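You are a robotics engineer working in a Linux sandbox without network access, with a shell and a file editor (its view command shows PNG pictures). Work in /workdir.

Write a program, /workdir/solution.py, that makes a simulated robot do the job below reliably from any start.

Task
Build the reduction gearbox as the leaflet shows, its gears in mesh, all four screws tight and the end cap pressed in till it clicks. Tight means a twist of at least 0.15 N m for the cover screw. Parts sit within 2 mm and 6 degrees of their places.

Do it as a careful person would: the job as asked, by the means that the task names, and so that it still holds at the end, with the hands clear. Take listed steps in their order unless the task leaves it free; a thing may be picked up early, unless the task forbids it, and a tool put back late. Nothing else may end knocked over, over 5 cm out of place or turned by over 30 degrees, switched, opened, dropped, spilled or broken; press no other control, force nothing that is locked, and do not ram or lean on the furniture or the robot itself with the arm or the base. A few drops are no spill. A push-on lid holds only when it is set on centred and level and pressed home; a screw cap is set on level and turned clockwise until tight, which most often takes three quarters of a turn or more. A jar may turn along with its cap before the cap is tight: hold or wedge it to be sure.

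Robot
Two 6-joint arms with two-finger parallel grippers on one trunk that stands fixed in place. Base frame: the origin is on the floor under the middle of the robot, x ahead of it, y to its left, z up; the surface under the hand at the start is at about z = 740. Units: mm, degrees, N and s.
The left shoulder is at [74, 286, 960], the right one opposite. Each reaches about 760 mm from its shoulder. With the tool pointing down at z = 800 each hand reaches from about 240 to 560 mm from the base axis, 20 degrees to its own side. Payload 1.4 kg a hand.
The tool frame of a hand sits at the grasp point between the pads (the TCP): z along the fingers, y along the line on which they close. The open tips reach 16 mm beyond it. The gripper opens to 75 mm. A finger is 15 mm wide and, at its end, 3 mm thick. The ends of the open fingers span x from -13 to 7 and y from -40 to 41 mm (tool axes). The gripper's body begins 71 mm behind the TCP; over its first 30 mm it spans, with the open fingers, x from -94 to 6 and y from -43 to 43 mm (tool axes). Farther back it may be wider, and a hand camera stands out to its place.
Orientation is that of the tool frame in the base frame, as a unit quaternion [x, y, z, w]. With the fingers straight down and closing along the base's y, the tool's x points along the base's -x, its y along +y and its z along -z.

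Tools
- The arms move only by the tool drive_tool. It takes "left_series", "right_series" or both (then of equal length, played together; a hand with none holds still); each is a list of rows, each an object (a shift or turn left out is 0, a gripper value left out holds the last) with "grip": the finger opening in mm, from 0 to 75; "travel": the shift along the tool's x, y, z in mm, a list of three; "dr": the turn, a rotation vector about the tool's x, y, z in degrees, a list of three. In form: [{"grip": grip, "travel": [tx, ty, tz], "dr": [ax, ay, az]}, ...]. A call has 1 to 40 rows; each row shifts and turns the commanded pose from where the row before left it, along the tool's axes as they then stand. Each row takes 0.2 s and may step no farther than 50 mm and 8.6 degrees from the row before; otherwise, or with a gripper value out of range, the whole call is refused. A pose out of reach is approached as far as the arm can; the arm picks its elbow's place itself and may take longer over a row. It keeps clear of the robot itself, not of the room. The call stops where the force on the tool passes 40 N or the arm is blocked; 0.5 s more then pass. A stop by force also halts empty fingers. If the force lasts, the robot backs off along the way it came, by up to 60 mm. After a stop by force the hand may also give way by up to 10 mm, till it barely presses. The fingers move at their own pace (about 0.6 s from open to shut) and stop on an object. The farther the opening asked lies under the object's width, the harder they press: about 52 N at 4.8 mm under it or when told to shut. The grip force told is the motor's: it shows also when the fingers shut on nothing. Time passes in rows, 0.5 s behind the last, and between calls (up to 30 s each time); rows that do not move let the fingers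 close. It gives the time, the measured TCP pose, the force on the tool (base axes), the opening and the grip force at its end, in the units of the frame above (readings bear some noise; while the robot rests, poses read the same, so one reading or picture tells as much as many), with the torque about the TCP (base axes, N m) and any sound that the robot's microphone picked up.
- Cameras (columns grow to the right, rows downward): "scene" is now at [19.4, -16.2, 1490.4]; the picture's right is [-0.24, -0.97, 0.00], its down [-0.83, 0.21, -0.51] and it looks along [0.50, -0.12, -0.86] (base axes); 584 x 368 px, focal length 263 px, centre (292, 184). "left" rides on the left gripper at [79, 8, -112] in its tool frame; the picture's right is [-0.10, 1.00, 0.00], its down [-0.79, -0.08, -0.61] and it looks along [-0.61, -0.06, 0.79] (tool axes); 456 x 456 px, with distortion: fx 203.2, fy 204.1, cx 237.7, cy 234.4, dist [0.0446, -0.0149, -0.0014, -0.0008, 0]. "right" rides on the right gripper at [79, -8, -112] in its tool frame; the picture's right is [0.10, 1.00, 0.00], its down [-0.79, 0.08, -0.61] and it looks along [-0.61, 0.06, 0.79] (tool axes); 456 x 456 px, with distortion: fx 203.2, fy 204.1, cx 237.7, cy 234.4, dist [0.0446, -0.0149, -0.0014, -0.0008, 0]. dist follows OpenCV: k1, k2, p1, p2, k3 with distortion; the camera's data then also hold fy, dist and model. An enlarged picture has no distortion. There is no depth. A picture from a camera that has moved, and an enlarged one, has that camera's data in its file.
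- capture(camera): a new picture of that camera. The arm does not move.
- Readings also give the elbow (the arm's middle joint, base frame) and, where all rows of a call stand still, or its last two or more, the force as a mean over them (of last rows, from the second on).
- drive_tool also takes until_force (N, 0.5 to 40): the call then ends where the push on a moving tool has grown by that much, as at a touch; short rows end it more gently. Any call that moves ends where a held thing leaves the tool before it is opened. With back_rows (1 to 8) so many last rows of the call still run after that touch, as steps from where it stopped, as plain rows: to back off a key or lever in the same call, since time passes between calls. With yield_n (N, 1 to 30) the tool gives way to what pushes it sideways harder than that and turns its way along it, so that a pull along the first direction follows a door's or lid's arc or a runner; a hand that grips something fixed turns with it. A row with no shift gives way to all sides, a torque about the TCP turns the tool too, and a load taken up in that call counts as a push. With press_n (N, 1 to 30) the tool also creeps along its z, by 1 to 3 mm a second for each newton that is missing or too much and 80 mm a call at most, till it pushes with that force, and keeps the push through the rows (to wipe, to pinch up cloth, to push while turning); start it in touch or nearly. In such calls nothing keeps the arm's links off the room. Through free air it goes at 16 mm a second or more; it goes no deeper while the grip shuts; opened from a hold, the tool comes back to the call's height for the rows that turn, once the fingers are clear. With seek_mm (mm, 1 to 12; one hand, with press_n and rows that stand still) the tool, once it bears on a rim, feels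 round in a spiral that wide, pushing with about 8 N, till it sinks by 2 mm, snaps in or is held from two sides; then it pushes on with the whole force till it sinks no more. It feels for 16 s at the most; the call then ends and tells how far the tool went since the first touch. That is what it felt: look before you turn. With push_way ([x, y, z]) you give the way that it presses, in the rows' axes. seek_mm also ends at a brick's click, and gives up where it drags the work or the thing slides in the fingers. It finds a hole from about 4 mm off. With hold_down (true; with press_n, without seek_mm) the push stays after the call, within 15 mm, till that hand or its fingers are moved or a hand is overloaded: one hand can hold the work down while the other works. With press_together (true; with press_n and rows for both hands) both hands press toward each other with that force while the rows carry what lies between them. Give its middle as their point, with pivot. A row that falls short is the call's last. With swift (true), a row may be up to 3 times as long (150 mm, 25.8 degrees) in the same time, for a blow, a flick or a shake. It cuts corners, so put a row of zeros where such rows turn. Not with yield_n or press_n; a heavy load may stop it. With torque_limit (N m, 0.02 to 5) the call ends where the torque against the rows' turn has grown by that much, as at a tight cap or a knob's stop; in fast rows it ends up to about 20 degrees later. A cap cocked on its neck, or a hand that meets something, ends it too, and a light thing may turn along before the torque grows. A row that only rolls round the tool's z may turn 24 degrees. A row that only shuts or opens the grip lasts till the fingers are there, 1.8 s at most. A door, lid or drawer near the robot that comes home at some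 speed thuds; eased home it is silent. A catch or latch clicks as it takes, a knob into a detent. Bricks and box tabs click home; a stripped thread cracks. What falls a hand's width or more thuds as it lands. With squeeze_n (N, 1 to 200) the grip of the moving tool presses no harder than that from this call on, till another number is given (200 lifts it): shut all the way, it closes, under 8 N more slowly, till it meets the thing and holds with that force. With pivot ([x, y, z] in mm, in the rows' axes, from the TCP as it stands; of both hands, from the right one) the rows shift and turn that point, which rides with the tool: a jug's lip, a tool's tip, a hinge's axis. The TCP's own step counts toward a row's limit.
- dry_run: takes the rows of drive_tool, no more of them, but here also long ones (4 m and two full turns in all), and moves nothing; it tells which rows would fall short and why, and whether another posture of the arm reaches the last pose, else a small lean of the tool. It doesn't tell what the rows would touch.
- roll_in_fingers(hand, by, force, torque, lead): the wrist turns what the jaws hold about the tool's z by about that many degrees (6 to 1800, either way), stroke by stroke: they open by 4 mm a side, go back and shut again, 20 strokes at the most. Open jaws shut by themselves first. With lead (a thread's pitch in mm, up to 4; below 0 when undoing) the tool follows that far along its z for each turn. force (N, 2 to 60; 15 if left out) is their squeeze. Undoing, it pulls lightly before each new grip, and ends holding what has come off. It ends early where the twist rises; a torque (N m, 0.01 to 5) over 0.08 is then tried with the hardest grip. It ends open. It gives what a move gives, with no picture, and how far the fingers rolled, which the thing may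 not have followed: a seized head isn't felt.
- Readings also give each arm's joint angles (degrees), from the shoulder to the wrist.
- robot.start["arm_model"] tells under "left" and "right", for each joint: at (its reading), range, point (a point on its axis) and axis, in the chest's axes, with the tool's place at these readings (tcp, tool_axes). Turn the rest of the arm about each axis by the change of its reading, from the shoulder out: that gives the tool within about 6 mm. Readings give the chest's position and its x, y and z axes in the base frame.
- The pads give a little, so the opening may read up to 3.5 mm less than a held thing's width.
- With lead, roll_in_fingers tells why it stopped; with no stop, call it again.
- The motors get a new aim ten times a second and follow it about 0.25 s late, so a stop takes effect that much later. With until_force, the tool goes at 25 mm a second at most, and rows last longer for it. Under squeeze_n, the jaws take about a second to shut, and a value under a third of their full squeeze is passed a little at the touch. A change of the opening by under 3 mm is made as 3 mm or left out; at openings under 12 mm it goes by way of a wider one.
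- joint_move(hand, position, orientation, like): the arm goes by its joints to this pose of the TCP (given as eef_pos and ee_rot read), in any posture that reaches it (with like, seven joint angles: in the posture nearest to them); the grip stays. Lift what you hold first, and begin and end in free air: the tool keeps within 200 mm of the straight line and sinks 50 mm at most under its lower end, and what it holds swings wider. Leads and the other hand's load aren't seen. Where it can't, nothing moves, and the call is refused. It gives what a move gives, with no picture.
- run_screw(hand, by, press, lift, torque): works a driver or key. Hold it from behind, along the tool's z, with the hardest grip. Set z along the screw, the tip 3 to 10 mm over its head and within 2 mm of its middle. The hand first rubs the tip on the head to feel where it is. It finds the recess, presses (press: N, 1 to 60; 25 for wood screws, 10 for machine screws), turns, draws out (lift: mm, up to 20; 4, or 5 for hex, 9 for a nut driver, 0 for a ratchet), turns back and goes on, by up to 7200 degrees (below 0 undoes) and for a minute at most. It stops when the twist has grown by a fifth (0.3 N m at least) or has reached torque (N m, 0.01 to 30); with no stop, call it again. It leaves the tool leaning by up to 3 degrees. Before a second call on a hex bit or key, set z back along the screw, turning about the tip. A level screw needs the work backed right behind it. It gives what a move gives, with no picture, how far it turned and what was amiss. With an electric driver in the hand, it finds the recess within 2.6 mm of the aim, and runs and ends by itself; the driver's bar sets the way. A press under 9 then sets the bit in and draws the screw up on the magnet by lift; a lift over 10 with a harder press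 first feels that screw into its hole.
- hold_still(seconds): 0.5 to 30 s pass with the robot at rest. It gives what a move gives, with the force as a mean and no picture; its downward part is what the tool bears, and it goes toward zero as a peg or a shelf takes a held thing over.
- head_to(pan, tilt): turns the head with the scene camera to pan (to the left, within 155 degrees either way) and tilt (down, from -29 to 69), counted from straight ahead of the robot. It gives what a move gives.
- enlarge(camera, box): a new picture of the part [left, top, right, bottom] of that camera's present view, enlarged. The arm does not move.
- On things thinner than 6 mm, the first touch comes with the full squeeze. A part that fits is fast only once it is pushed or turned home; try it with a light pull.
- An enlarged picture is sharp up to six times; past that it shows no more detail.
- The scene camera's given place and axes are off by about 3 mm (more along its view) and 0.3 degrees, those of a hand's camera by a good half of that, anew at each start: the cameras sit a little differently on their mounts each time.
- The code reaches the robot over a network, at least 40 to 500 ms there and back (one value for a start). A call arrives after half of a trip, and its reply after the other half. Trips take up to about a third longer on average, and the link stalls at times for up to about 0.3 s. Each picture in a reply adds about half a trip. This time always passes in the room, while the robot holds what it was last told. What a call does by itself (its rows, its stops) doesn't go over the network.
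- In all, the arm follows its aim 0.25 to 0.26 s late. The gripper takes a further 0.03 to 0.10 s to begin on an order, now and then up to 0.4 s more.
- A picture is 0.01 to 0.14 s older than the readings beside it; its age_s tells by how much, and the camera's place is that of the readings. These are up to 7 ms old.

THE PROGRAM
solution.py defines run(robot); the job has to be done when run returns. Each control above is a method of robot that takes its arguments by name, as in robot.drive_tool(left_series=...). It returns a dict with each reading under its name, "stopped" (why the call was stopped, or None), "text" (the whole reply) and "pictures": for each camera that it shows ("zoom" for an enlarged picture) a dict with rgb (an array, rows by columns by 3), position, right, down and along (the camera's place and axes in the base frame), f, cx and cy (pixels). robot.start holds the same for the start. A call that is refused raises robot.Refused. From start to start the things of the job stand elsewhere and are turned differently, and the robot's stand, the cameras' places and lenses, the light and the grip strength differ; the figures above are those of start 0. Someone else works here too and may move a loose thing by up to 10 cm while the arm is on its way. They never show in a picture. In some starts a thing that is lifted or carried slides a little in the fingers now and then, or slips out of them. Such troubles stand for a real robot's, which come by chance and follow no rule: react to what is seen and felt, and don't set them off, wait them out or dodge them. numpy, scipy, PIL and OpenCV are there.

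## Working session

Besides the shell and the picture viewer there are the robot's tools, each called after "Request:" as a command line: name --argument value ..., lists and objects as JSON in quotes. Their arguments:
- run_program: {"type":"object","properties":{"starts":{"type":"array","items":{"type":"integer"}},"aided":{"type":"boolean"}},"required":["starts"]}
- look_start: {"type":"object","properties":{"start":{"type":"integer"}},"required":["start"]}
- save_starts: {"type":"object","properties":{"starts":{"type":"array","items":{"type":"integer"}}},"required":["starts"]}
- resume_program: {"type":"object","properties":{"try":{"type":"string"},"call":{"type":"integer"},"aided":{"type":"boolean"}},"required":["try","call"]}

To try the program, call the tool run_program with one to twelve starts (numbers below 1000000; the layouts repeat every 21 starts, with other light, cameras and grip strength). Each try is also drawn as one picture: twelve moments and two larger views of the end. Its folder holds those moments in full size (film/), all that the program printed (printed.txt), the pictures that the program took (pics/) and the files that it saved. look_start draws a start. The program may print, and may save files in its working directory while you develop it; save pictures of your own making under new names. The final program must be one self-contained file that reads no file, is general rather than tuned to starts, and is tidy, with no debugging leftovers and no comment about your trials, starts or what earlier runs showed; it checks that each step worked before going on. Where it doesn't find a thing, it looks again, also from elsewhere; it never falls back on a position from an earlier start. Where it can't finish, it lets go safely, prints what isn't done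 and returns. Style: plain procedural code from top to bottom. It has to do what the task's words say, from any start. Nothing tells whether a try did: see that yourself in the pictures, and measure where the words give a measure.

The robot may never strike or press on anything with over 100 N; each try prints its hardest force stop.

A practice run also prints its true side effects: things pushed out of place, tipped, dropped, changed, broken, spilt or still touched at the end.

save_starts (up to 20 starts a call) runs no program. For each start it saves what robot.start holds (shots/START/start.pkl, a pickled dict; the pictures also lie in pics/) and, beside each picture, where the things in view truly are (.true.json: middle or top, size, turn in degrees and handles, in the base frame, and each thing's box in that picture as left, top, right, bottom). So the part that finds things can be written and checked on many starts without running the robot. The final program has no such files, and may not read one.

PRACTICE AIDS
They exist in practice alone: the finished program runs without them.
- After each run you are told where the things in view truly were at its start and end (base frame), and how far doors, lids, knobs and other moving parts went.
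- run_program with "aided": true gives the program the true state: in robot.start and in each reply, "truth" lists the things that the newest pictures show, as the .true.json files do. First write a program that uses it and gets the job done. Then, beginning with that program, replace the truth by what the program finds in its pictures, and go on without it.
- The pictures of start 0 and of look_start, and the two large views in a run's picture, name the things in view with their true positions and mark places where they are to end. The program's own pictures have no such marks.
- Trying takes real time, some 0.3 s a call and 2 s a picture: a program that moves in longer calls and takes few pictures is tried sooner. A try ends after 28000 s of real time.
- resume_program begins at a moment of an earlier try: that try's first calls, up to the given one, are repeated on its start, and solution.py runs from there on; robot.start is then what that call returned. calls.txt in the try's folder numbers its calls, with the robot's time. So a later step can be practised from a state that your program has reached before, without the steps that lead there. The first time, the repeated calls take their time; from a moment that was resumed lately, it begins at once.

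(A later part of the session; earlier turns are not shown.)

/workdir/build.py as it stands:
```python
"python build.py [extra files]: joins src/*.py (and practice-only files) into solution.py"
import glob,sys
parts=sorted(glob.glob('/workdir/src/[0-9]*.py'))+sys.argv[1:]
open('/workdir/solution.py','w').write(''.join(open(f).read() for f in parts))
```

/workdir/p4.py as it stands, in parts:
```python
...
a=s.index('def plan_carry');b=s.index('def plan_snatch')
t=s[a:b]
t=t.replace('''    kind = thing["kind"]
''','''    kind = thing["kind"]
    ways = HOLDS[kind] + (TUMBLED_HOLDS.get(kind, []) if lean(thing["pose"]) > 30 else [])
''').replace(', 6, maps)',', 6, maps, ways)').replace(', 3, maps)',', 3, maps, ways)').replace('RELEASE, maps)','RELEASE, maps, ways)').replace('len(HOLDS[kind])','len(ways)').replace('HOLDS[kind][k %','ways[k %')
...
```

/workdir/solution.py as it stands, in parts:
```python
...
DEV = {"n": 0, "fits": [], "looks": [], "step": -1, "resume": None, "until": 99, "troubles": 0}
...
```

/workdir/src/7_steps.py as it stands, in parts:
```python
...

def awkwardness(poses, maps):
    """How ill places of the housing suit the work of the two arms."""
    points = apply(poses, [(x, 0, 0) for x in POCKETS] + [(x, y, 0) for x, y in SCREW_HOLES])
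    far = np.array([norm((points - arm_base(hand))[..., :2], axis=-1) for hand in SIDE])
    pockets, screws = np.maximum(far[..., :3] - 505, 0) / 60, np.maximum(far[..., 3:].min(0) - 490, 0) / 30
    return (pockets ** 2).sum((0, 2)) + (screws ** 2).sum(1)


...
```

Request:
resume_program --try "053_start191" --call 126 --aided true

```text
start 191: the program ran to its end; ended at 210 s after 11 calls; force stops 0; side effects: none; picture: runs/058_start191/film.png
truly, at the start (base frame, mm): gearbox housing middle [499.0, 4.0, 769.0], turned -90.0 degrees; sealed bearing middle [356.0, -37.0, 744.0], turned -177.0 degrees; sealed bearing middle [471.0, 348.0, 744.0], turned 59.0 degrees; sealed bearing middle [603.0, 122.0, 744.0], turned -168.0 degrees; sealed bearing middle [413.0, 320.0, 744.0], turned 167.0 degrees; sealed bearing middle [456.0, 142.0, 744.0], turned -127.0 degrees; sealed bearing middle [388.0, 78.0, 744.0], turned 67.0 degrees; output shaft middle [394.0, 400.0, 780.0], turned 21.0 degrees; cluster gear shaft middle [612.0, -16.0, 768.0], turned -22.0 degrees; input pinion shaft middle [427.0, 246.0, 780.0], turned 84.0 degrees; gearbox cover middle [719.0, -311.0, 749.0], turned -176.0 degrees; end cap middle [470.0, -126.0, 746.0], turned -100.0 degrees; cover screw middle [556.0, -136.0, 745.0], turned -12.0 degrees; cover screw middle [400.0, -228.0, 756.0], turned -90.0 degrees; cover screw middle [400.0, -272.0, 756.0], turned -90.0 degrees; cover screw middle [330.0, -384.0, 745.0], turned -168.0 degrees
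truly, at the end (base frame, mm): gearbox housing middle [499.0, 4.0, 769.0], turned -90.0 degrees; sealed bearing middle [471.0, 348.0, 744.0], turned 59.0 degrees; sealed bearing middle [603.0, 122.0, 744.0], turned -168.0 degrees; sealed bearing middle [413.0, 320.0, 744.0], turned 167.0 degrees; sealed bearing middle [500.0, 4.0, 751.0], turned -142.0 degrees; sealed bearing middle [500.0, -41.0, 751.0], turned 52.0 degrees; output shaft middle [499.0, 49.0, 788.0], turned -24.0 degrees; cluster gear shaft middle [610.0, -50.0, 765.0], turned -16.0 degrees; input pinion shaft middle [427.0, 246.0, 780.0], turned 84.0 degrees; gearbox cover middle [719.0, -311.0, 749.0], turned -176.0 degrees; end cap middle [470.0, -126.0, 746.0], turned -100.0 degrees; cover screw middle [400.0, -228.0, 756.0], turned -90.0 degrees; leaflet middle [836.0, 130.0, 873.0], turned -94.0 degrees; red hex key middle [490.0, -340.0, 796.0], turned -90.0 degrees
before [{'centre': [612.0, -16.0, 768.0], 'yaw': -22.0, 'tilt': 0, 'foot_top_z': [740.0, 795.0]}]
[ 622. -225.  875.] tilt 34 room 47 clear 118
[ 626. -184.  869.] tilt 36 room 45 clear 113
[ 626. -142.  864.] tilt 37 room 42 clear 107
[ 623. -100.  858.] tilt 39 room 40 clear 101
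[617. -58. 852.] tilt 40 room 38 clear 59
[607. -15. 846.] tilt 42 room 36 clear 35
[607. -15. 846.] tilt 42 room 36 clear 35
[607. -15. 846.] tilt 42 room 36 clear 35
[ 622. -100.  858.] [{'centre': [612.0, -16.0, 768.0], 'yaw': -22.0, 'tilt': 0, 'foot_top_z': [740.0, 795.0]}]
[617. -57. 852.] [{'centre': [610.0, -50.0, 765.0], 'yaw': -16.0, 'tilt': 49, 'foot_top_z': [716.0, 813.0]}]
[607. -17. 846.] [{'centre': [610.0, -50.0, 765.0], 'yaw': -16.0, 'tilt': 49, 'foot_top_z': [716.0, 813.0]}]
[609. -15. 847.] [{'centre': [610.0, -50.0, 765.0], 'yaw': -16.0, 'tilt': 49, 'foot_top_z': [716.0, 813.0]}]
[606. -16. 843.] [{'centre': [610.0, -50.0, 765.0], 'yaw': -16.0, 'tilt': 49, 'foot_top_z': [716.0, 813.0]}]
```

```bash
cd /workdir && python build.py && rm -rf src_bak11 && cp -r src src_bak11 && python - <<'EOF'
import ast,re,collections
s=open('solution.py').read();t=ast.parse(s)
names=collections.Counter(n.id for n in ast.walk(t) if isinstance(n,ast.Name) and isinstance(n.ctx,ast.Load))
top=[]
for n in t.body:
    if isinstance(n,(ast.FunctionDef,ast.ClassDef)): top.append(n.name)
    elif isinstance(n,ast.Assign): top+=[x.id for tg in n.targets for x in ast.walk(tg) if isinstance(x,ast.Name)]
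    elif isinstance(n,(ast.Import,ast.ImportFrom)): top+=[a.asname or a.name for a in n.names]
print('unused top-level',[n for n in top if not names[n]])
import builtins
for f in [n for n in t.body if isinstance(n,ast.FunctionDef)]:
    st={x.id for x in ast.walk(f) if isinstance(x,ast.Name) and isinstance(x.ctx,ast.Store)}|{a.arg for x in ast.walk(f) if isinstance(x,ast.arguments) for a in x.args+x.kwonlyargs+[y for y in (x.vararg,x.kwarg) if y]}|{x.name for x in ast.walk(f) if isinstance(x,(ast.FunctionDef,ast.ExceptHandler))}
    ld={x.id for x in ast.walk(f) if isinstance(x,ast.Name) and isinstance(x.ctx,ast.Load)}
    un=st-ld-{'_',f.name,None}; miss=ld-st-set(top)-set(dir(builtins))
    if un or miss: print(f.name,'unused',un,'undefined',miss)
print('long',[i+1 for i,l in enumerate(s.splitlines()) if len(l)>120], 'prints',re.findall(r'.*print\(.*',s), 'files',re.findall(r'.*(?:open\(|pickle|imread|imwrite|truth|DEV).*',s), len(s.splitlines()))
EOF
md5sum solution.py
```

```text
unused top-level []
awkwardness unused {'maps'} undefined set()
long [] prints ['            print(f"Stopped because {trouble}. Not done: {\', \'.join(step[0] for step in steps)}.")'] files [] 2002
f56d7ac6649717be71993dcf17f5857b  solution.py
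```

```bash
cd /workdir && sed -i 's/^def awkwardness(poses, maps):/def awkwardness(poses, _maps):/' src/7_steps.py && python build.py && rm -rf src_bak11 && cp -r src src_bak11 && cp solution.py final_a.py && md5sum solution.py
```

```text
5c963fd269e9f11bd850c24e799f4cb6  solution.py
```

Request:
run_program --starts '[192,193,194,195,196,197,198,199,200,201,202,203]'

```text
start 192: the program ran to its end; ended at 1446 s after 734 calls; force stops 0; side effects: none; picture: runs/059_start192/film.png
truly, at the start (base frame, mm): gearbox housing middle [465.0, -74.0, 769.0], turned -94.0 degrees; sealed bearing middle [370.0, -38.0, 744.0], turned -49.0 degrees; sealed bearing middle [420.0, 315.0, 744.0], turned 73.0 degrees; sealed bearing middle [645.0, 58.0, 744.0], turned -135.0 degrees; sealed bearing middle [623.0, 133.0, 744.0], turned -173.0 degrees; sealed bearing middle [601.0, -25.0, 744.0], turned 70.0 degrees; sealed bearing middle [423.0, 124.0, 744.0], turned -90.0 degrees; output shaft middle [334.0, 142.0, 780.0], turned -138.0 degrees; cluster gear shaft middle [457.0, 236.0, 768.0], turned 45.0 degrees; input pinion shaft middle [365.0, 312.0, 780.0], turned 8.0 degrees; gearbox cover middle [580.0, -307.0, 749.0], turned 110.0 degrees; end cap middle [339.0, -229.0, 746.0], turned -67.0 degrees; cover screw middle [361.0, -111.0, 745.0], turned -76.0 degrees; cover screw middle [304.0, -156.0, 745.0], turned 133.0 degrees; cover screw middle [467.0, -344.0, 745.0], turned -147.0 degrees; cover screw middle [382.0, -514.0, 745.0], turned -2.0 degrees
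truly, at the end (base frame, mm): gearbox housing middle [464.0, -74.0, 769.0], turned -94.0 degrees; sealed bearing middle [461.0, -118.0, 751.0], turned -34.0 degrees; sealed bearing middle [467.0, -28.0, 800.0], turned 40.0 degrees; sealed bearing middle [461.0, -118.0, 800.0], turned 49.0 degrees; sealed bearing middle [464.0, -74.0, 751.0], turned -79.0 degrees; output shaft middle [467.0, -29.0, 788.0], turned -141.0 degrees; cluster gear shaft middle [464.0, -74.0, 776.0], turned 16.0 degrees; input pinion shaft middle [461.0, -118.0, 788.0], turned -41.0 degrees; gearbox cover middle [464.0, -74.0, 799.0], turned -94.0 degrees; end cap middle [464.0, -74.0, 810.0], turned -130.0 degrees; red hex key middle [440.0, -440.0, 796.0], turned -90.0 degrees

start 193: the program ran to its end; ended at 1696 s after 839 calls; force stops 0; side effects: none; picture: runs/059_start193/film.png
truly, at the start (base frame, mm): gearbox housing middle [503.0, -191.0, 769.0], turned 61.0 degrees; sealed bearing middle [422.0, -50.0, 744.0], turned -154.0 degrees; sealed bearing middle [445.0, 302.0, 744.0], turned -17.0 degrees; sealed bearing middle [477.0, -2.0, 744.0], turned -77.0 degrees; sealed bearing middle [284.0, -109.0, 744.0], turned 106.0 degrees; sealed bearing middle [363.0, -17.0, 744.0], turned -48.0 degrees; sealed bearing middle [287.0, 157.0, 744.0], turned 0.0 degrees; output shaft middle [504.0, 208.0, 780.0], turned 140.0 degrees; cluster gear shaft middle [381.0, 205.0, 768.0], turned 63.0 degrees; input pinion shaft middle [400.0, 124.0, 780.0], turned 121.0 degrees; gearbox cover middle [571.0, -392.0, 749.0], turned -3.0 degrees; end cap middle [539.0, -1.0, 746.0], turned -127.0 degrees; cover screw middle [387.0, -106.0, 745.0], turned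 0.0 degrees; cover screw middle [347.0, -187.0, 745.0], turned 73.0 degrees; cover screw middle [323.0, -379.0, 745.0], turned -79.0 degrees; cover screw middle [444.0, -380.0, 745.0], turned -71.0 degrees
truly, at the end (base frame, mm): gearbox housing middle [419.0, -149.0, 769.0], turned 15.0 degrees; sealed bearing middle [375.0, -161.0, 751.0], turned 176.0 degrees; sealed bearing middle [462.0, -137.0, 800.0], turned -66.0 degrees; sealed bearing middle [375.0, -160.0, 800.0], turned -82.0 degrees; sealed bearing middle [462.0, -137.0, 751.0], turned -79.0 degrees; sealed bearing middle [419.0, -149.0, 800.0], turned -45.0 degrees; output shaft middle [375.0, -160.0, 788.0], turned 98.0 degrees; cluster gear shaft middle [419.0, -149.0, 776.0], turned 12.0 degrees; input pinion shaft middle [462.0, -137.0, 788.0], turned 100.0 degrees; gearbox cover middle [419.0, -149.0, 799.0], turned 15.0 degrees; end cap middle [419.0, -149.0, 810.0], turned -143.0 degrees; red hex key middle [440.0, -440.0, 796.0], turned -90.0 degrees

start 194: the program ran to its end; ended at 1964 s after 930 calls; force stops 0; side effects: none; picture: runs/059_start194/film.png
truly, at the start (base frame, mm): gearbox housing middle [682.0, -65.0, 769.0], turned -43.0 degrees; sealed bearing middle [499.0, 51.0, 744.0], turned -63.0 degrees; sealed bearing middle [412.0, 68.0, 744.0], turned 170.0 degrees; sealed bearing middle [563.0, 217.0, 744.0], turned -121.0 degrees; sealed bearing middle [619.0, 341.0, 744.0], turned 72.0 degrees; sealed bearing middle [783.0, 262.0, 744.0], turned -81.0 degrees; sealed bearing middle [445.0, 220.0, 744.0], turned -6.0 degrees; output shaft middle [763.0, 90.0, 780.0], turned 96.0 degrees; cluster gear shaft middle [517.0, 75.0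, 768.0], turned -122.0 degrees; input pinion shaft middle [508.0, 284.0, 780.0], turned -166.0 degrees; gearbox cover middle [688.0, -358.0, 749.0], turned -80.0 degrees; end cap middle [532.0, -14.0, 746.0], turned -160.0 degrees; cover screw middle [550.0, -165.0, 745.0], turned -17.0 degrees; cover screw middle [534.0, -281.0, 746.0], turned 27.0 degrees; cover screw middle [473.0, -315.0, 746.0], turned 44.0 degrees; cover screw middle [474.0, -365.0, 745.0], turned -112.0 degrees
truly, at the end (base frame, mm): gearbox housing middle [475.0, -8.0, 769.0], turned -87.0 degrees; sealed bearing middle [477.0, -53.0, 800.0], turned -79.0 degrees; sealed bearing middle [472.0, 37.0, 751.0], turned 159.0 degrees; sealed bearing middle [476.0, -8.0, 751.0], turned -119.0 degrees; sealed bearing middle [472.0, 37.0, 800.0], turned -109.0 degrees; sealed bearing middle [478.0, -53.0, 751.0], turned -34.0 degrees; output shaft middle [478.0, -53.0, 788.0], turned 84.0 degrees; cluster gear shaft middle [476.0, -8.0, 776.0], turned -151.0 degrees; input pinion shaft middle [472.0, 37.0, 788.0], turned 165.0 degrees; gearbox cover middle [475.0, -8.0, 799.0], turned 93.0 degrees; end cap middle [475.0, -8.0, 810.0], turned -150.0 degrees; cover screw middle [515.0, -86.0, 794.0], turned -131.0 degrees; cover screw middle [436.0, 70.0, 794.0], turned 121.0 degrees; cover screw middle [445.0, -90.0, 794.0], turned 82.0 degrees

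start 195: the program ran to its end; ended at 1580 s after 781 calls; force stops 0; side effects: none; picture: runs/059_start195/film.png
truly, at the start (base frame, mm): gearbox housing middle [528.0, -198.0, 769.0], turned 24.0 degrees; sealed bearing middle [508.0, 418.0, 744.0], turned -126.0 degrees; sealed bearing middle [614.0, 7.0, 744.0], turned -153.0 degrees; sealed bearing middle [413.0, 193.0, 744.0], turned 17.0 degrees; sealed bearing middle [383.0, -41.0, 744.0], turned 47.0 degrees; sealed bearing middle [454.0, 247.0, 744.0], turned -177.0 degrees; sealed bearing middle [325.0, -46.0, 744.0], turned -71.0 degrees; output shaft middle [359.0, 302.0, 780.0], turned 89.0 degrees; cluster gear shaft middle [530.0, 14.0, 768.0], turned 47.0 degrees; input pinion shaft middle [350.0, 138.0, 780.0], turned 48.0 degrees; gearbox cover middle [605.0, -433.0, 749.0], turned -59.0 degrees; end cap middle [340.0, -130.0, 746.0], turned 3.0 degrees; cover screw middle [404.0, 29.0, 745.0], turned 129.0 degrees; cover screw middle [350.0, -278.0, 756.0], turned -90.0 degrees; cover screw middle [350.0, -322.0, 756.0], turned -90.0 degrees; cover screw middle [410.0, -307.0, 745.0], turned -41.0 degrees
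truly, at the end (base frame, mm): gearbox housing middle [447.0, -117.0, 769.0], turned 68.0 degrees; sealed bearing middle [464.0, -74.0, 800.0], turned -178.0 degrees; sealed bearing middle [430.0, -159.0, 800.0], turned -180.0 degrees; sealed bearing middle [464.0, -75.0, 751.0], turned -2.0 degrees; sealed bearing middle [430.0, -159.0, 751.0], turned -3.0 degrees; sealed bearing middle [447.0, -117.0, 800.0], turned 151.0 degrees; sealed bearing middle [447.0, -117.0, 751.0], turned -47.0 degrees; output shaft middle [464.0, -74.0, 788.0], turned 54.0 degrees; cluster gear shaft middle [447.0, -117.0, 776.0], turned 43.0 degrees; input pinion shaft middle [430.0, -159.0, 788.0], turned 11.0 degrees; gearbox cover middle [447.0, -116.0, 799.0], turned 68.0 degrees; end cap middle [447.0, -116.0, 810.0], turned -123.0 degrees; cover screw middle [385.0, -178.0, 794.0], turned 108.0 degrees; cover screw middle [450.0, -204.0, 794.0], turned -108.0 degrees; cover screw middle [509.0, -55.0, 794.0], turned -91.0 degrees; cover screw middle [444.0, -29.0, 794.0], turned 76.0 degrees

start 196: the program ran to its end; ended at 2285 s after 899 calls; force stops 3, the hardest at 40 N; side effects: none; picture: runs/059_start196/film.png
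truly, at the start (base frame, mm): gearbox housing middle [486.0, -152.0, 769.0], turned -103.0 degrees; sealed bearing middle [370.0, -7.0, 744.0], turned -110.0 degrees; sealed bearing middle [502.0, 108.0, 744.0], turned 61.0 degrees; sealed bearing middle [312.0, 62.0, 744.0], turned -163.0 degrees; sealed bearing middle [332.0, -83.0, 744.0], turned 28.0 degrees; sealed bearing middle [312.0, 237.0, 744.0], turned 97.0 degrees; sealed bearing middle [452.0, 269.0, 744.0], turned 116.0 degrees; output shaft middle [405.0, 86.0, 780.0], turned -178.0 degrees; cluster gear shaft middle [352.0, -96.0, 768.0], turned -64.0 degrees; input pinion shaft middle [584.0, 204.0, 780.0], turned -177.0 degrees; gearbox cover middle [554.0, -372.0, 749.0], turned 102.0 degrees; end cap middle [654.0, -175.0, 746.0], turned 133.0 degrees; cover screw middle [443.0, -300.0, 745.0], turned -74.0 degrees; cover screw middle [427.0, -343.0, 745.0], turned 79.0 degrees; cover screw middle [460.0, -419.0, 745.0], turned -43.0 degrees; cover screw middle [506.0, -535.0, 745.0], turned -97.0 degrees
truly, at the end (base frame, mm): gearbox housing middle [459.0, -65.0, 769.0], turned -70.0 degrees; sealed bearing middle [475.0, -107.0, 751.0], turned -78.0 degrees; sealed bearing middle [443.0, -23.0, 751.0], turned 49.0 degrees; sealed bearing middle [474.0, -107.0, 800.0], turned 171.0 degrees; sealed bearing middle [443.0, -22.0, 800.0], turned 87.0 degrees; sealed bearing middle [458.0, -65.0, 800.0], turned 73.0 degrees; output shaft middle [475.0, -107.0, 788.0], turned 171.0 degrees; cluster gear shaft middle [458.0, -65.0, 776.0], turned -50.0 degrees; input pinion shaft middle [443.0, -22.0, 788.0], turned 173.0 degrees; gearbox cover middle [459.0, -65.0, 799.0], turned -70.0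 degrees; end cap middle [654.0, -175.0, 746.0], turned 133.0 degrees; cover screw middle [519.0, -128.0, 794.0], turned -126.0 degrees; cover screw middle [454.0, -152.0, 794.0], turned 99.0 degrees; cover screw middle [464.0, 22.0, 794.0], turned 152.0 degrees; cover screw middle [506.0, -535.0, 745.0], turned -97.0 degrees; red hex key middle [440.0, -490.0, 796.0], turned -90.0 degrees
Stopped because stopped in row 26 (right hand): the force on the tool passed its limit at 40 N (the readings are from after the stop); the commanded pose is now the measured one. Not done: screw, end cap.

start 197: the program ran to its end; ended at 1577 s after 873 calls; force stops 0; side effects: none; picture: runs/059_start197/film.png
truly, at the start (base frame, mm): gearbox housing middle [443.0, 28.0, 769.0], turned -39.0 degrees; sealed bearing middle [538.0, 268.0, 744.0], turned 107.0 degrees; sealed bearing middle [609.0, 38.0, 744.0], turned 50.0 degrees; sealed bearing middle [445.0, 190.0, 744.0], turned 0.0 degrees; sealed bearing middle [497.0, 220.0, 744.0], turned 102.0 degrees; sealed bearing middle [394.0, 218.0, 744.0], turned -80.0 degrees; sealed bearing middle [664.0, 408.0, 744.0], turned 107.0 degrees; output shaft middle [452.0, 312.0, 780.0], turned -165.0 degrees; cluster gear shaft middle [703.0, 283.0, 768.0], turned -173.0 degrees; input pinion shaft middle [502.0, 197.0, 757.0], turned -90.0 degrees; gearbox cover middle [578.0, -262.0, 749.0], turned 95.0 degrees; end cap middle [524.0, -121.0, 746.0], turned 67.0 degrees; cover screw middle [451.0, -111.0, 745.0], turned -30.0 degrees; cover screw middle [400.0, -228.0, 756.0], turned -90.0 degrees; cover screw middle [333.0, -273.0, 745.0], turned 138.0 degrees; cover screw middle [501.0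, -408.0, 745.0], turned 115.0 degrees
truly, at the end (base frame, mm): gearbox housing middle [443.0, 28.0, 769.0], turned -39.0 degrees; sealed bearing middle [478.0, 0.0, 800.0], turned 43.0 degrees; sealed bearing middle [478.0, -1.0, 751.0], turned -51.0 degrees; sealed bearing middle [443.0, 28.0, 800.0], turned 74.0 degrees; sealed bearing middle [443.0, 28.0, 751.0], turned -107.0 degrees; output shaft middle [408.0, 56.0, 788.0], turned 137.0 degrees; cluster gear shaft middle [443.0, 28.0, 776.0], turned 150.0 degrees; input pinion shaft middle [478.0, -1.0, 788.0], turned 100.0 degrees; gearbox cover middle [443.0, 28.0, 799.0], turned 141.0 degrees; end cap middle [443.0, 28.0, 810.0], turned 89.0 degrees; cover screw middle [527.0, 5.0, 794.0], turned -116.0 degrees; cover screw middle [483.0, -50.0, 794.0], turned -91.0 degrees; cover screw middle [359.0, 51.0, 794.0], turned -166.0 degrees

start 198: the program ran to its end; ended at 1735 s after 863 calls; force stops 0; side effects: none; picture: runs/059_start198/film.png
truly, at the start (base frame, mm): gearbox housing middle [545.0, -88.0, 769.0], turned 89.0 degrees; sealed bearing middle [382.0, -73.0, 744.0], turned 122.0 degrees; sealed bearing middle [642.0, -282.0, 744.0], turned -124.0 degrees; sealed bearing middle [528.0, 218.0, 744.0], turned 93.0 degrees; sealed bearing middle [442.0, 181.0, 744.0], turned -95.0 degrees; sealed bearing middle [641.0, 328.0, 744.0], turned 106.0 degrees; sealed bearing middle [494.0, 75.0, 744.0], turned -123.0 degrees; output shaft middle [387.0, 248.0, 780.0], turned 136.0 degrees; cluster gear shaft middle [666.0, -93.0, 768.0], turned -178.0 degrees; input pinion shaft middle [432.0, 18.0, 780.0], turned -31.0 degrees; gearbox cover middle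 [663.0, -434.0, 749.0], turned -122.0 degrees; end cap middle [368.0, -154.0, 746.0], turned 103.0 degrees; cover screw middle [457.0, -49.0, 745.0], turned -147.0 degrees; cover screw middle [459.0, -173.0, 745.0], turned -120.0 degrees; cover screw middle [496.0, -273.0, 745.0], turned -73.0 degrees; cover screw middle [504.0, -317.0, 745.0], turned 120.0 degrees
truly, at the end (base frame, mm): gearbox housing middle [456.0, -20.0, 769.0], turned 103.0 degrees; sealed bearing middle [466.0, -64.0, 751.0], turned 136.0 degrees; sealed bearing middle [465.0, -64.0, 800.0], turned -100.0 degrees; sealed bearing middle [446.0, 24.0, 751.0], turned 47.0 degrees; sealed bearing middle [456.0, -20.0, 751.0], turned -82.0 degrees; sealed bearing middle [446.0, 24.0, 800.0], turned -123.0 degrees; output shaft middle [446.0, 25.0, 788.0], turned 115.0 degrees; input pinion shaft middle [466.0, -64.0, 788.0], turned -48.0 degrees; gearbox cover middle [456.0, -19.0, 799.0], turned -77.0 degrees; end cap middle [456.0, -19.0, 810.0], turned 102.0 degrees; cover screw middle [473.0, 66.0, 794.0], turned -177.0 degrees; cover screw middle [439.0, -105.0, 794.0], turned -118.0 degrees; cover screw middle [508.0, -90.0, 794.0], turned -116.0 degrees; cover screw middle [404.0, 51.0, 794.0], turned 177.0 degrees

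start 199: the program ran to its end; ended at 1747 s after 900 calls; force stops 0; side effects: none; picture: runs/059_start199/film.png
truly, at the start (base frame, mm): gearbox housing middle [493.0, -13.0, 769.0], turned -40.0 degrees; sealed bearing middle [512.0, 472.0, 744.0], turned 97.0 degrees; sealed bearing middle [348.0, 51.0, 744.0], turned -25.0 degrees; sealed bearing middle [367.0, 326.0, 744.0], turned 83.0 degrees; sealed bearing middle [475.0, 182.0, 744.0], turned -70.0 degrees; sealed bearing middle [477.0, 124.0, 744.0], turned 76.0 degrees; sealed bearing middle [354.0, 392.0, 744.0], turned 162.0 degrees; output shaft middle [485.0, 277.0, 780.0], turned 8.0 degrees; cluster gear shaft middle [375.0, 191.0, 768.0], turned -155.0 degrees; input pinion shaft middle [716.0, 322.0, 780.0], turned -148.0 degrees; gearbox cover middle [601.0, -273.0, 749.0], turned -84.0 degrees; end cap middle [640.0, 22.0, 746.0], turned -164.0 degrees; cover screw middle [400.0, -228.0, 756.0], turned -90.0 degrees; cover screw middle [446.0, -285.0, 745.0], turned 168.0 degrees; cover screw middle [436.0, -390.0, 745.0], turned 164.0 degrees; red hex key middle [490.0, -340.0, 796.0], turned -90.0 degrees
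truly, at the end (base frame, mm): gearbox housing middle [459.0, -17.0, 769.0], turned -71.0 degrees; sealed bearing middle [444.0, 26.0, 800.0], turned 43.0 degrees; sealed bearing middle [474.0, -59.0, 751.0], turned 11.0 degrees; sealed bearing middle [473.0, -59.0, 800.0], turned 42.0 degrees; sealed bearing middle [444.0, 26.0, 751.0], turned -112.0 degrees; sealed bearing middle [459.0, -17.0, 751.0], turned 170.0 degrees; sealed bearing middle [459.0, -17.0, 800.0], turned 102.0 degrees; output shaft middle [444.0, 26.0, 788.0], turned -38.0 degrees; cluster gear shaft middle [459.0, -17.0, 776.0], turned -108.0 degrees; input pinion shaft middle [474.0, -59.0, 788.0], turned 180.0 degrees; gearbox cover middle [459.0, -17.0, 799.0], turned 109.0 degrees; end cap middle [459.0, -17.0, 810.0], turned -174.0 degrees; cover screw middle [519.0, -81.0, 794.0], turned -110.0 degrees; cover screw middle [400.0, 47.0, 794.0], turned 160.0 degrees

start 200: the program ran to its end; ended at 1667 s after 807 calls; force stops 0; side effects: none; picture: runs/059_start200/film.png
truly, at the start (base frame, mm): gearbox housing middle [475.0, -192.0, 769.0], turned 89.0 degrees; sealed bearing middle [296.0, -232.0, 744.0], turned 137.0 degrees; sealed bearing middle [611.0, -115.0, 744.0], turned -21.0 degrees; sealed bearing middle [316.0, 114.0, 744.0], turned 126.0 degrees; sealed bearing middle [346.0, -220.0, 744.0], turned -175.0 degrees; sealed bearing middle [625.0, -55.0, 744.0], turned -90.0 degrees; sealed bearing middle [386.0, -19.0, 744.0], turned 56.0 degrees; output shaft middle [503.0, 28.0, 779.0], turned 114.0 degrees; cluster gear shaft middle [356.0, -101.0, 768.0], turned 36.0 degrees; input pinion shaft middle [518.0, 234.0, 780.0],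 turned 88.0 degrees; gearbox cover middle [571.0, -444.0, 749.0], turned 79.0 degrees; end cap middle [582.0, -279.0, 746.0], turned -119.0 degrees; cover screw middle [612.0, -173.0, 745.0], turned 111.0 degrees; cover screw middle [350.0, -378.0, 756.0], turned -90.0 degrees; cover screw middle [379.0, -277.0, 745.0], turned 75.0 degrees; cover screw middle [291.0, -408.0, 745.0], turned 169.0 degrees
truly, at the end (base frame, mm): gearbox housing middle [414.0, -102.0, 769.0], turned 74.0 degrees; sealed bearing middle [427.0, -59.0, 751.0], turned 124.0 degrees; sealed bearing middle [402.0, -146.0, 800.0], turned -8.0 degrees; sealed bearing middle [427.0, -59.0, 800.0], turned 96.0 degrees; sealed bearing middle [402.0, -146.0, 751.0], turned -39.0 degrees; sealed bearing middle [414.0, -102.0, 800.0], turned -74.0 degrees; sealed bearing middle [414.0, -102.0, 751.0], turned 89.0 degrees; output shaft middle [427.0, -59.0, 788.0], turned 137.0 degrees; cluster gear shaft middle [414.0, -103.0, 776.0], turned 10.0 degrees; input pinion shaft middle [402.0, -146.0, 788.0], turned 36.0 degrees; gearbox cover middle [414.0, -102.0, 799.0], turned -106.0 degrees; end cap middle [414.0, -102.0, 810.0], turned -89.0 degrees; cover screw middle [359.0, -170.0, 794.0], turned -86.0 degrees; cover screw middle [426.0, -189.0, 794.0], turned -84.0 degrees; red hex key middle [440.0, -490.0, 796.0], turned -90.0 degrees

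start 201: the program ran to its end; ended at 1864 s after 886 calls; force stops 0; side effects: none; picture: runs/059_start201/film.png
truly, at the start (base frame, mm): gearbox housing middle [431.0, -288.0, 769.0], turned 92.0 degrees; sealed bearing middle [295.0, 75.0, 744.0], turned 3.0 degrees; sealed bearing middle [477.0, -82.0, 744.0], turned -89.0 degrees; sealed bearing middle [469.0, 309.0, 744.0], turned 139.0 degrees; sealed bearing middle [460.0, 54.0, 744.0], turned 113.0 degrees; sealed bearing middle [622.0, 177.0, 744.0], turned 92.0 degrees; sealed bearing middle [664.0, 37.0, 744.0], turned -161.0 degrees; output shaft middle [381.0, 14.0, 780.0], turned -4.0 degrees; cluster gear shaft middle [595.0, -94.0, 768.0], turned -93.0 degrees; input pinion shaft middle [373.0, 328.0, 780.0], turned 2.0 degrees; gearbox cover middle [593.0, -308.0, 749.0], turned 88.0 degrees; end cap middle [403.0, -126.0, 746.0], turned -156.0 degrees; cover screw middle [274.0, 1.0, 745.0], turned -135.0 degrees; cover screw middle [327.0, -358.0, 745.0], turned 131.0 degrees; cover screw middle [371.0, -419.0, 745.0], turned 168.0 degrees; cover screw middle [650.0, -456.0, 745.0], turned -7.0 degrees
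truly, at the end (base frame, mm): gearbox housing middle [373.0, -141.0, 769.0], turned 92.0 degrees; sealed bearing middle [371.0, -95.0, 751.0], turned -23.0 degrees; sealed bearing middle [374.0, -186.0, 751.0], turned -42.0 degrees; sealed bearing middle [371.0, -95.0, 800.0], turned 85.0 degrees; sealed bearing middle [373.0, -141.0, 751.0], turned 84.0 degrees; sealed bearing middle [372.0, -141.0, 800.0], turned 54.0 degrees; sealed bearing middle [374.0, -186.0, 800.0], turned 174.0 degrees; output shaft middle [374.0, -186.0, 788.0], turned 66.0 degrees; input pinion shaft middle [371.0, -95.0, 788.0], turned -57.0 degrees; gearbox cover middle [373.0, -141.0, 799.0], turned 92.0 degrees; end cap middle [373.0, -141.0, 810.0], turned -170.0 degrees; cover screw middle [410.0, -219.0, 794.0], turned 158.0 degrees; cover screw middle [340.0, -222.0, 794.0], turned -112.0 degrees; red hex key middle [440.0, -490.0, 796.0], turned -90.0 degrees

start 202: the program ran to its end; ended at 1685 s after 827 calls; force stops 0; side effects: none; picture: runs/059_start202/film.png
truly, at the start (base frame, mm): gearbox housing middle [578.0, -44.0, 769.0], turned -85.0 degrees; sealed bearing middle [612.0, 121.0, 744.0], turned -86.0 degrees; sealed bearing middle [404.0, -10.0, 744.0], turned -134.0 degrees; sealed bearing middle [578.0, 222.0, 744.0], turned 65.0 degrees; sealed bearing middle [438.0, 104.0, 744.0], turned 86.0 degrees; sealed bearing middle [487.0, 232.0, 744.0], turned 169.0 degrees; output shaft middle [520.0, 313.0, 780.0], turned 150.0 degrees; cluster gear shaft middle [532.0, 130.0, 768.0], turned -23.0 degrees; input pinion shaft middle [572.0, 432.0, 780.0], turned 57.0 degrees; gearbox cover middle [643.0, -308.0, 749.0],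 turned 77.0 degrees; end cap middle [430.0, -122.0, 746.0], turned 96.0 degrees; cover screw middle [465.0, -202.0, 745.0], turned 61.0 degrees; cover screw middle [374.0, -285.0, 745.0], turned -117.0 degrees; cover screw middle [418.0, -455.0, 745.0], turned 66.0 degrees; cover screw middle [404.0, -365.0, 745.0], turned -18.0 degrees; red hex key middle [540.0, -390.0, 796.0], turned -90.0 degrees
truly, at the end (base frame, mm): gearbox housing middle [475.0, -26.0, 769.0], turned -89.0 degrees; sealed bearing middle [475.0, -26.0, 751.0], turned -98.0 degrees; sealed bearing middle [475.0, -25.0, 800.0], turned -67.0 degrees; sealed bearing middle [475.0, -71.0, 800.0], turned 39.0 degrees; sealed bearing middle [474.0, 19.0, 800.0], turned 21.0 degrees; sealed bearing middle [476.0, -71.0, 751.0], turned 116.0 degrees; sealed bearing middle [474.0, 19.0, 751.0], turned 156.0 degrees; output shaft middle [474.0, 19.0, 788.0], turned 121.0 degrees; cluster gear shaft middle [475.0, -25.0, 776.0], turned -66.0 degrees; input pinion shaft middle [476.0, -71.0, 788.0], turned -5.0 degrees; gearbox cover middle [475.0, -26.0, 799.0], turned -89.0 degrees; end cap middle [475.0, -26.0, 810.0], turned 97.0 degrees; cover screw middle [439.0, 54.0, 794.0], turned 112.0 degrees; cover screw middle [511.0, -105.0, 794.0], turned 166.0 degrees

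start 203: the program ran to its end; ended at 1651 s after 795 calls; force stops 0; side effects: none; picture: runs/059_start203/film.png
truly, at the start (base frame, mm): gearbox housing middle [380.0, 93.0, 769.0], turned -89.0 degrees; sealed bearing middle [548.0, 143.0, 744.0], turned -41.0 degrees; sealed bearing middle [486.0, 18.0, 744.0], turned 74.0 degrees; sealed bearing middle [468.0, 260.0, 744.0], turned -33.0 degrees; sealed bearing middle [485.0, 69.0, 744.0], turned -78.0 degrees; sealed bearing middle [384.0, 322.0, 744.0], turned 75.0 degrees; sealed bearing middle [604.0, 133.0, 744.0], turned 98.0 degrees; output shaft middle [427.0, 492.0, 780.0], turned -99.0 degrees; cluster gear shaft middle [694.0, 418.0, 768.0], turned -47.0 degrees; input pinion shaft middle [655.0, 193.0, 780.0], turned 80.0 degrees; gearbox cover middle [655.0, -59.0, 749.0], turned 86.0 degrees; end cap middle [559.0, -78.0, 746.0], turned 104.0 degrees; cover screw middle [480.0, -106.0, 745.0], turned 100.0 degrees; cover screw middle [349.0, -87.0, 745.0], turned -67.0 degrees; cover screw middle [330.0, -143.0, 745.0], turned -93.0 degrees; red hex key middle [490.0, -290.0, 796.0], turned -90.0 degrees
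truly, at the end (base frame, mm): gearbox housing middle [380.0, 93.0, 769.0], turned -89.0 degrees; sealed bearing middle [380.0, 93.0, 751.0], turned 92.0 degrees; sealed bearing middle [381.0, 48.0, 800.0], turned -68.0 degrees; sealed bearing middle [381.0, 48.0, 751.0], turned -91.0 degrees; sealed bearing middle [379.0, 138.0, 800.0], turned 54.0 degrees; output shaft middle [379.0, 138.0, 788.0], turned -153.0 degrees; cluster gear shaft middle [380.0, 93.0, 776.0], turned -75.0 degrees; input pinion shaft middle [381.0, 47.0, 788.0], turned 64.0 degrees; gearbox cover middle [381.0, 93.0, 799.0], turned 91.0 degrees; end cap middle [381.0, 93.0, 810.0], turned 124.0 degrees; cover screw middle [414.0, 174.0, 794.0], turned -177.0 degrees
```

View /workdir/runs/059_start196/film.png

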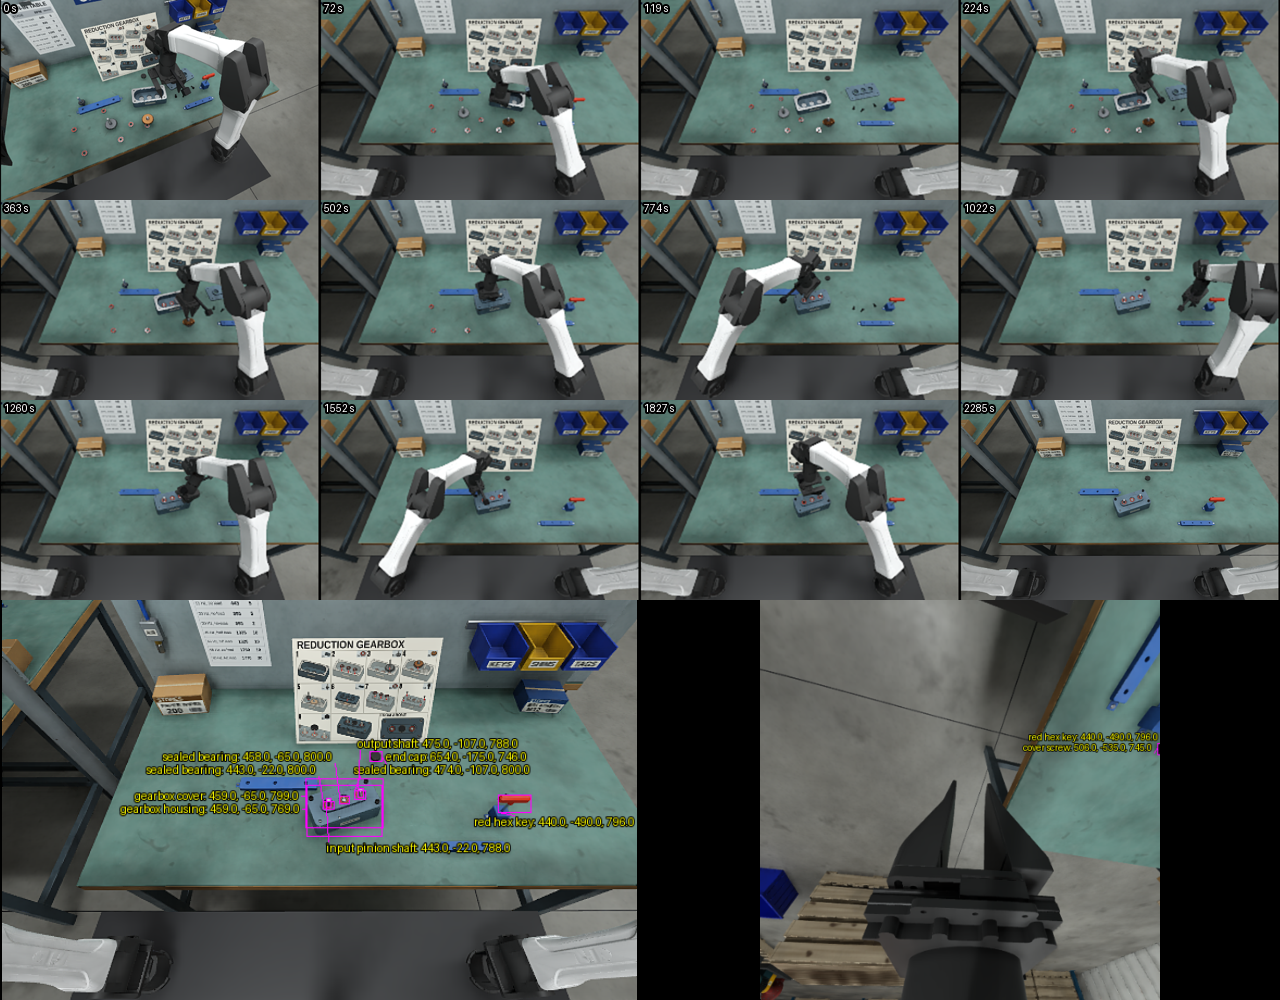

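```bash
cd /workdir; cat runs/059_start*/printed.txt; awk '$1>=745' runs/059_start196/calls.txt | awk '{printf "%s:%s:%s ", $1, $2, substr($4,1,5)}'; ls runs/059_start196/pics | tail -5
```

```text
Stopped because stopped in row 26 (right hand): the force on the tool passed its limit at 40 N (the readings are from after the stop); the commanded pose is now the measured one. Not done: screw, end cap.
745:1648.2:drive 746:1649.4:drive 747:1652.3:drive 748:1654.2:drive 749:1655.9:drive 750:1656.2:enlar 751:1661.1:enlar 752:1665.4:drive 753:1665.8:enlar 754:1667.4:drive 755:1667.8:enlar 756:1669.3:drive 757:1669.8:enlar 758:1671.4:drive 759:1671.8:enlar 760:1673.7:drive 761:1675.1:drive 762:1677.0:drive 763:1678.2:drive 764:1685.0:drive 765:1685.3:enlar 766:1685.8:enlar 767:1686.2:enlar 768:1686.7:enlar 769:1687.2:enlar 770:1687.7:enlar 771:1710.4:drive 772:1710.8:enlar 773:1712.3:drive 774:1712.8:enlar 775:1714.3:drive 776:1714.8:enlar 777:1716.5:drive 778:1717.7:drive 779:1719.1:drive 780:1720.3:drive 781:1727.1:drive 782:1727.6:enlar 783:1728.1:enlar 784:1728.5:enlar 785:1729.0:enlar 786:1729.5:enlar 787:1730.0:enlar 788:1751.3:drive 789:1751.6:enlar 790:1757.0:enlar 791:1757.9:enlar 792:1759.0:enlar 793:1765.4:enlar 794:1788.2:drive 795:1795.9:drive 796:1802.9:drive 797:1803.2:enlar 798:1803.8:enlar 799:1804.3:enlar 800:1804.8:enlar 801:1805.2:enlar 802:1805.7:enlar 803:1827.4:drive 804:1827.7:enlar 805:1833.6:enlar 806:1834.3:enlar 807:1835.4:enlar 808:1839.8:enlar 809:1862.5:drive 810:1862.8:enlar 811:1865.3:hold_ 812:1865.7:enlar 813:1868.2:hold_ 814:1874.8:drive 815:1875.1:enlar 816:1875.6:enlar 817:1876.1:enlar 818:1876.6:enlar 819:1877.1:enlar 820:1877.6:enlar 821:1904.5:drive 822:1904.8:enlar 823:1911.9:enlar 824:1912.7:enlar 825:1914.0:enlar 826:1921.5:enlar 827:1951.3:drive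 828:1959.0:drive 829:1966.0:drive 830:1966.3:enlar 831:1966.9:enlar 832:1967.5:enlar 833:1967.9:enlar 834:1968.4:enlar 835:1969.0:enlar 836:1997.4:drive 837:1997.7:enlar 838:2005.7:enlar 839:2006.6:enlar 840:2007.8:enlar 841:2014.9:enlar 842:2042.6:drive 843:2050.2:drive 844:2050.6:enlar 845:2052.9:hold_ 846:2053.4:enlar 847:2055.7:hold_ 848:2062.8:drive 849:2063.1:enlar 850:2063.7:enlar 851:2064.2:enlar 852:2064.6:enlar 853:2065.1:enlar 854:2065.7:enlar 855:2094.0:drive 856:2094.3:enlar 857:2101.3:enlar 858:2102.2:enlar 859:2103.5:enlar 860:2109.1:enlar 861:2134.1:drive 862:2141.7:drive 863:2142.1:enlar 864:2144.6:hold_ 865:2145.0:enlar 866:2147.2:hold_ 867:2154.5:drive 868:2154.8:enlar 869:2155.3:enlar 870:2155.7:enlar 871:2156.2:enlar 872:2156.7:enlar 873:2157.2:enlar 874:2176.3:drive 875:2176.6:enlar 876:2180.3:enlar 877:2181.1:enlar 878:2181.9:enlar 879:2185.8:enlar 880:2202.6:drive 881:2203.0:enlar 882:2205.3:hold_ 883:2205.7:enlar 884:2207.9:hold_ 885:2214.5:drive 886:2214.8:enlar 887:2215.3:enlar 888:2215.8:enlar 889:2216.3:enlar 890:2216.8:enlar 891:2217.3:enlar 892:2241.6:drive 893:2242.0:enlar 894:2248.3:enlar 895:2249.1:enlar 896:2250.5:enlar 897:2257.0:enlar 898:2279.1:drive 899:2285.3:drive 956_zoom.png
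957_zoom.json
957_zoom.png
958_zoom.json
958_zoom.png
```

```bash
cd /workdir; md5sum solution.py final_a.py; ls src; wc -l src/*; ls runs | tail -15; cat runs/059_start196/printed.txt
```

```text
5c963fd269e9f11bd850c24e799f4cb6  solution.py
5c963fd269e9f11bd850c24e799f4cb6  final_a.py
1_base.py
2_shapes.py
3_vision.py
4_survey.py
5_motion.py
6_grasps.py
7_steps.py
9_run.py
   213 src/1_base.py
   150 src/2_shapes.py
   246 src/3_vision.py
   230 src/4_survey.py
   287 src/5_motion.py
   502 src/6_grasps.py
   345 src/7_steps.py
    29 src/9_run.py
  2002 total
056_start191
057_start191
058_start191
059_start192
059_start193
059_start194
059_start195
059_start196
059_start197
059_start198
059_start199
059_start200
059_start201
059_start202
059_start203
Stopped because stopped in row 26 (right hand): the force on the tool passed its limit at 40 N (the readings are from after the stop); the commanded pose is now the measured one. Not done: screw, end cap.
```

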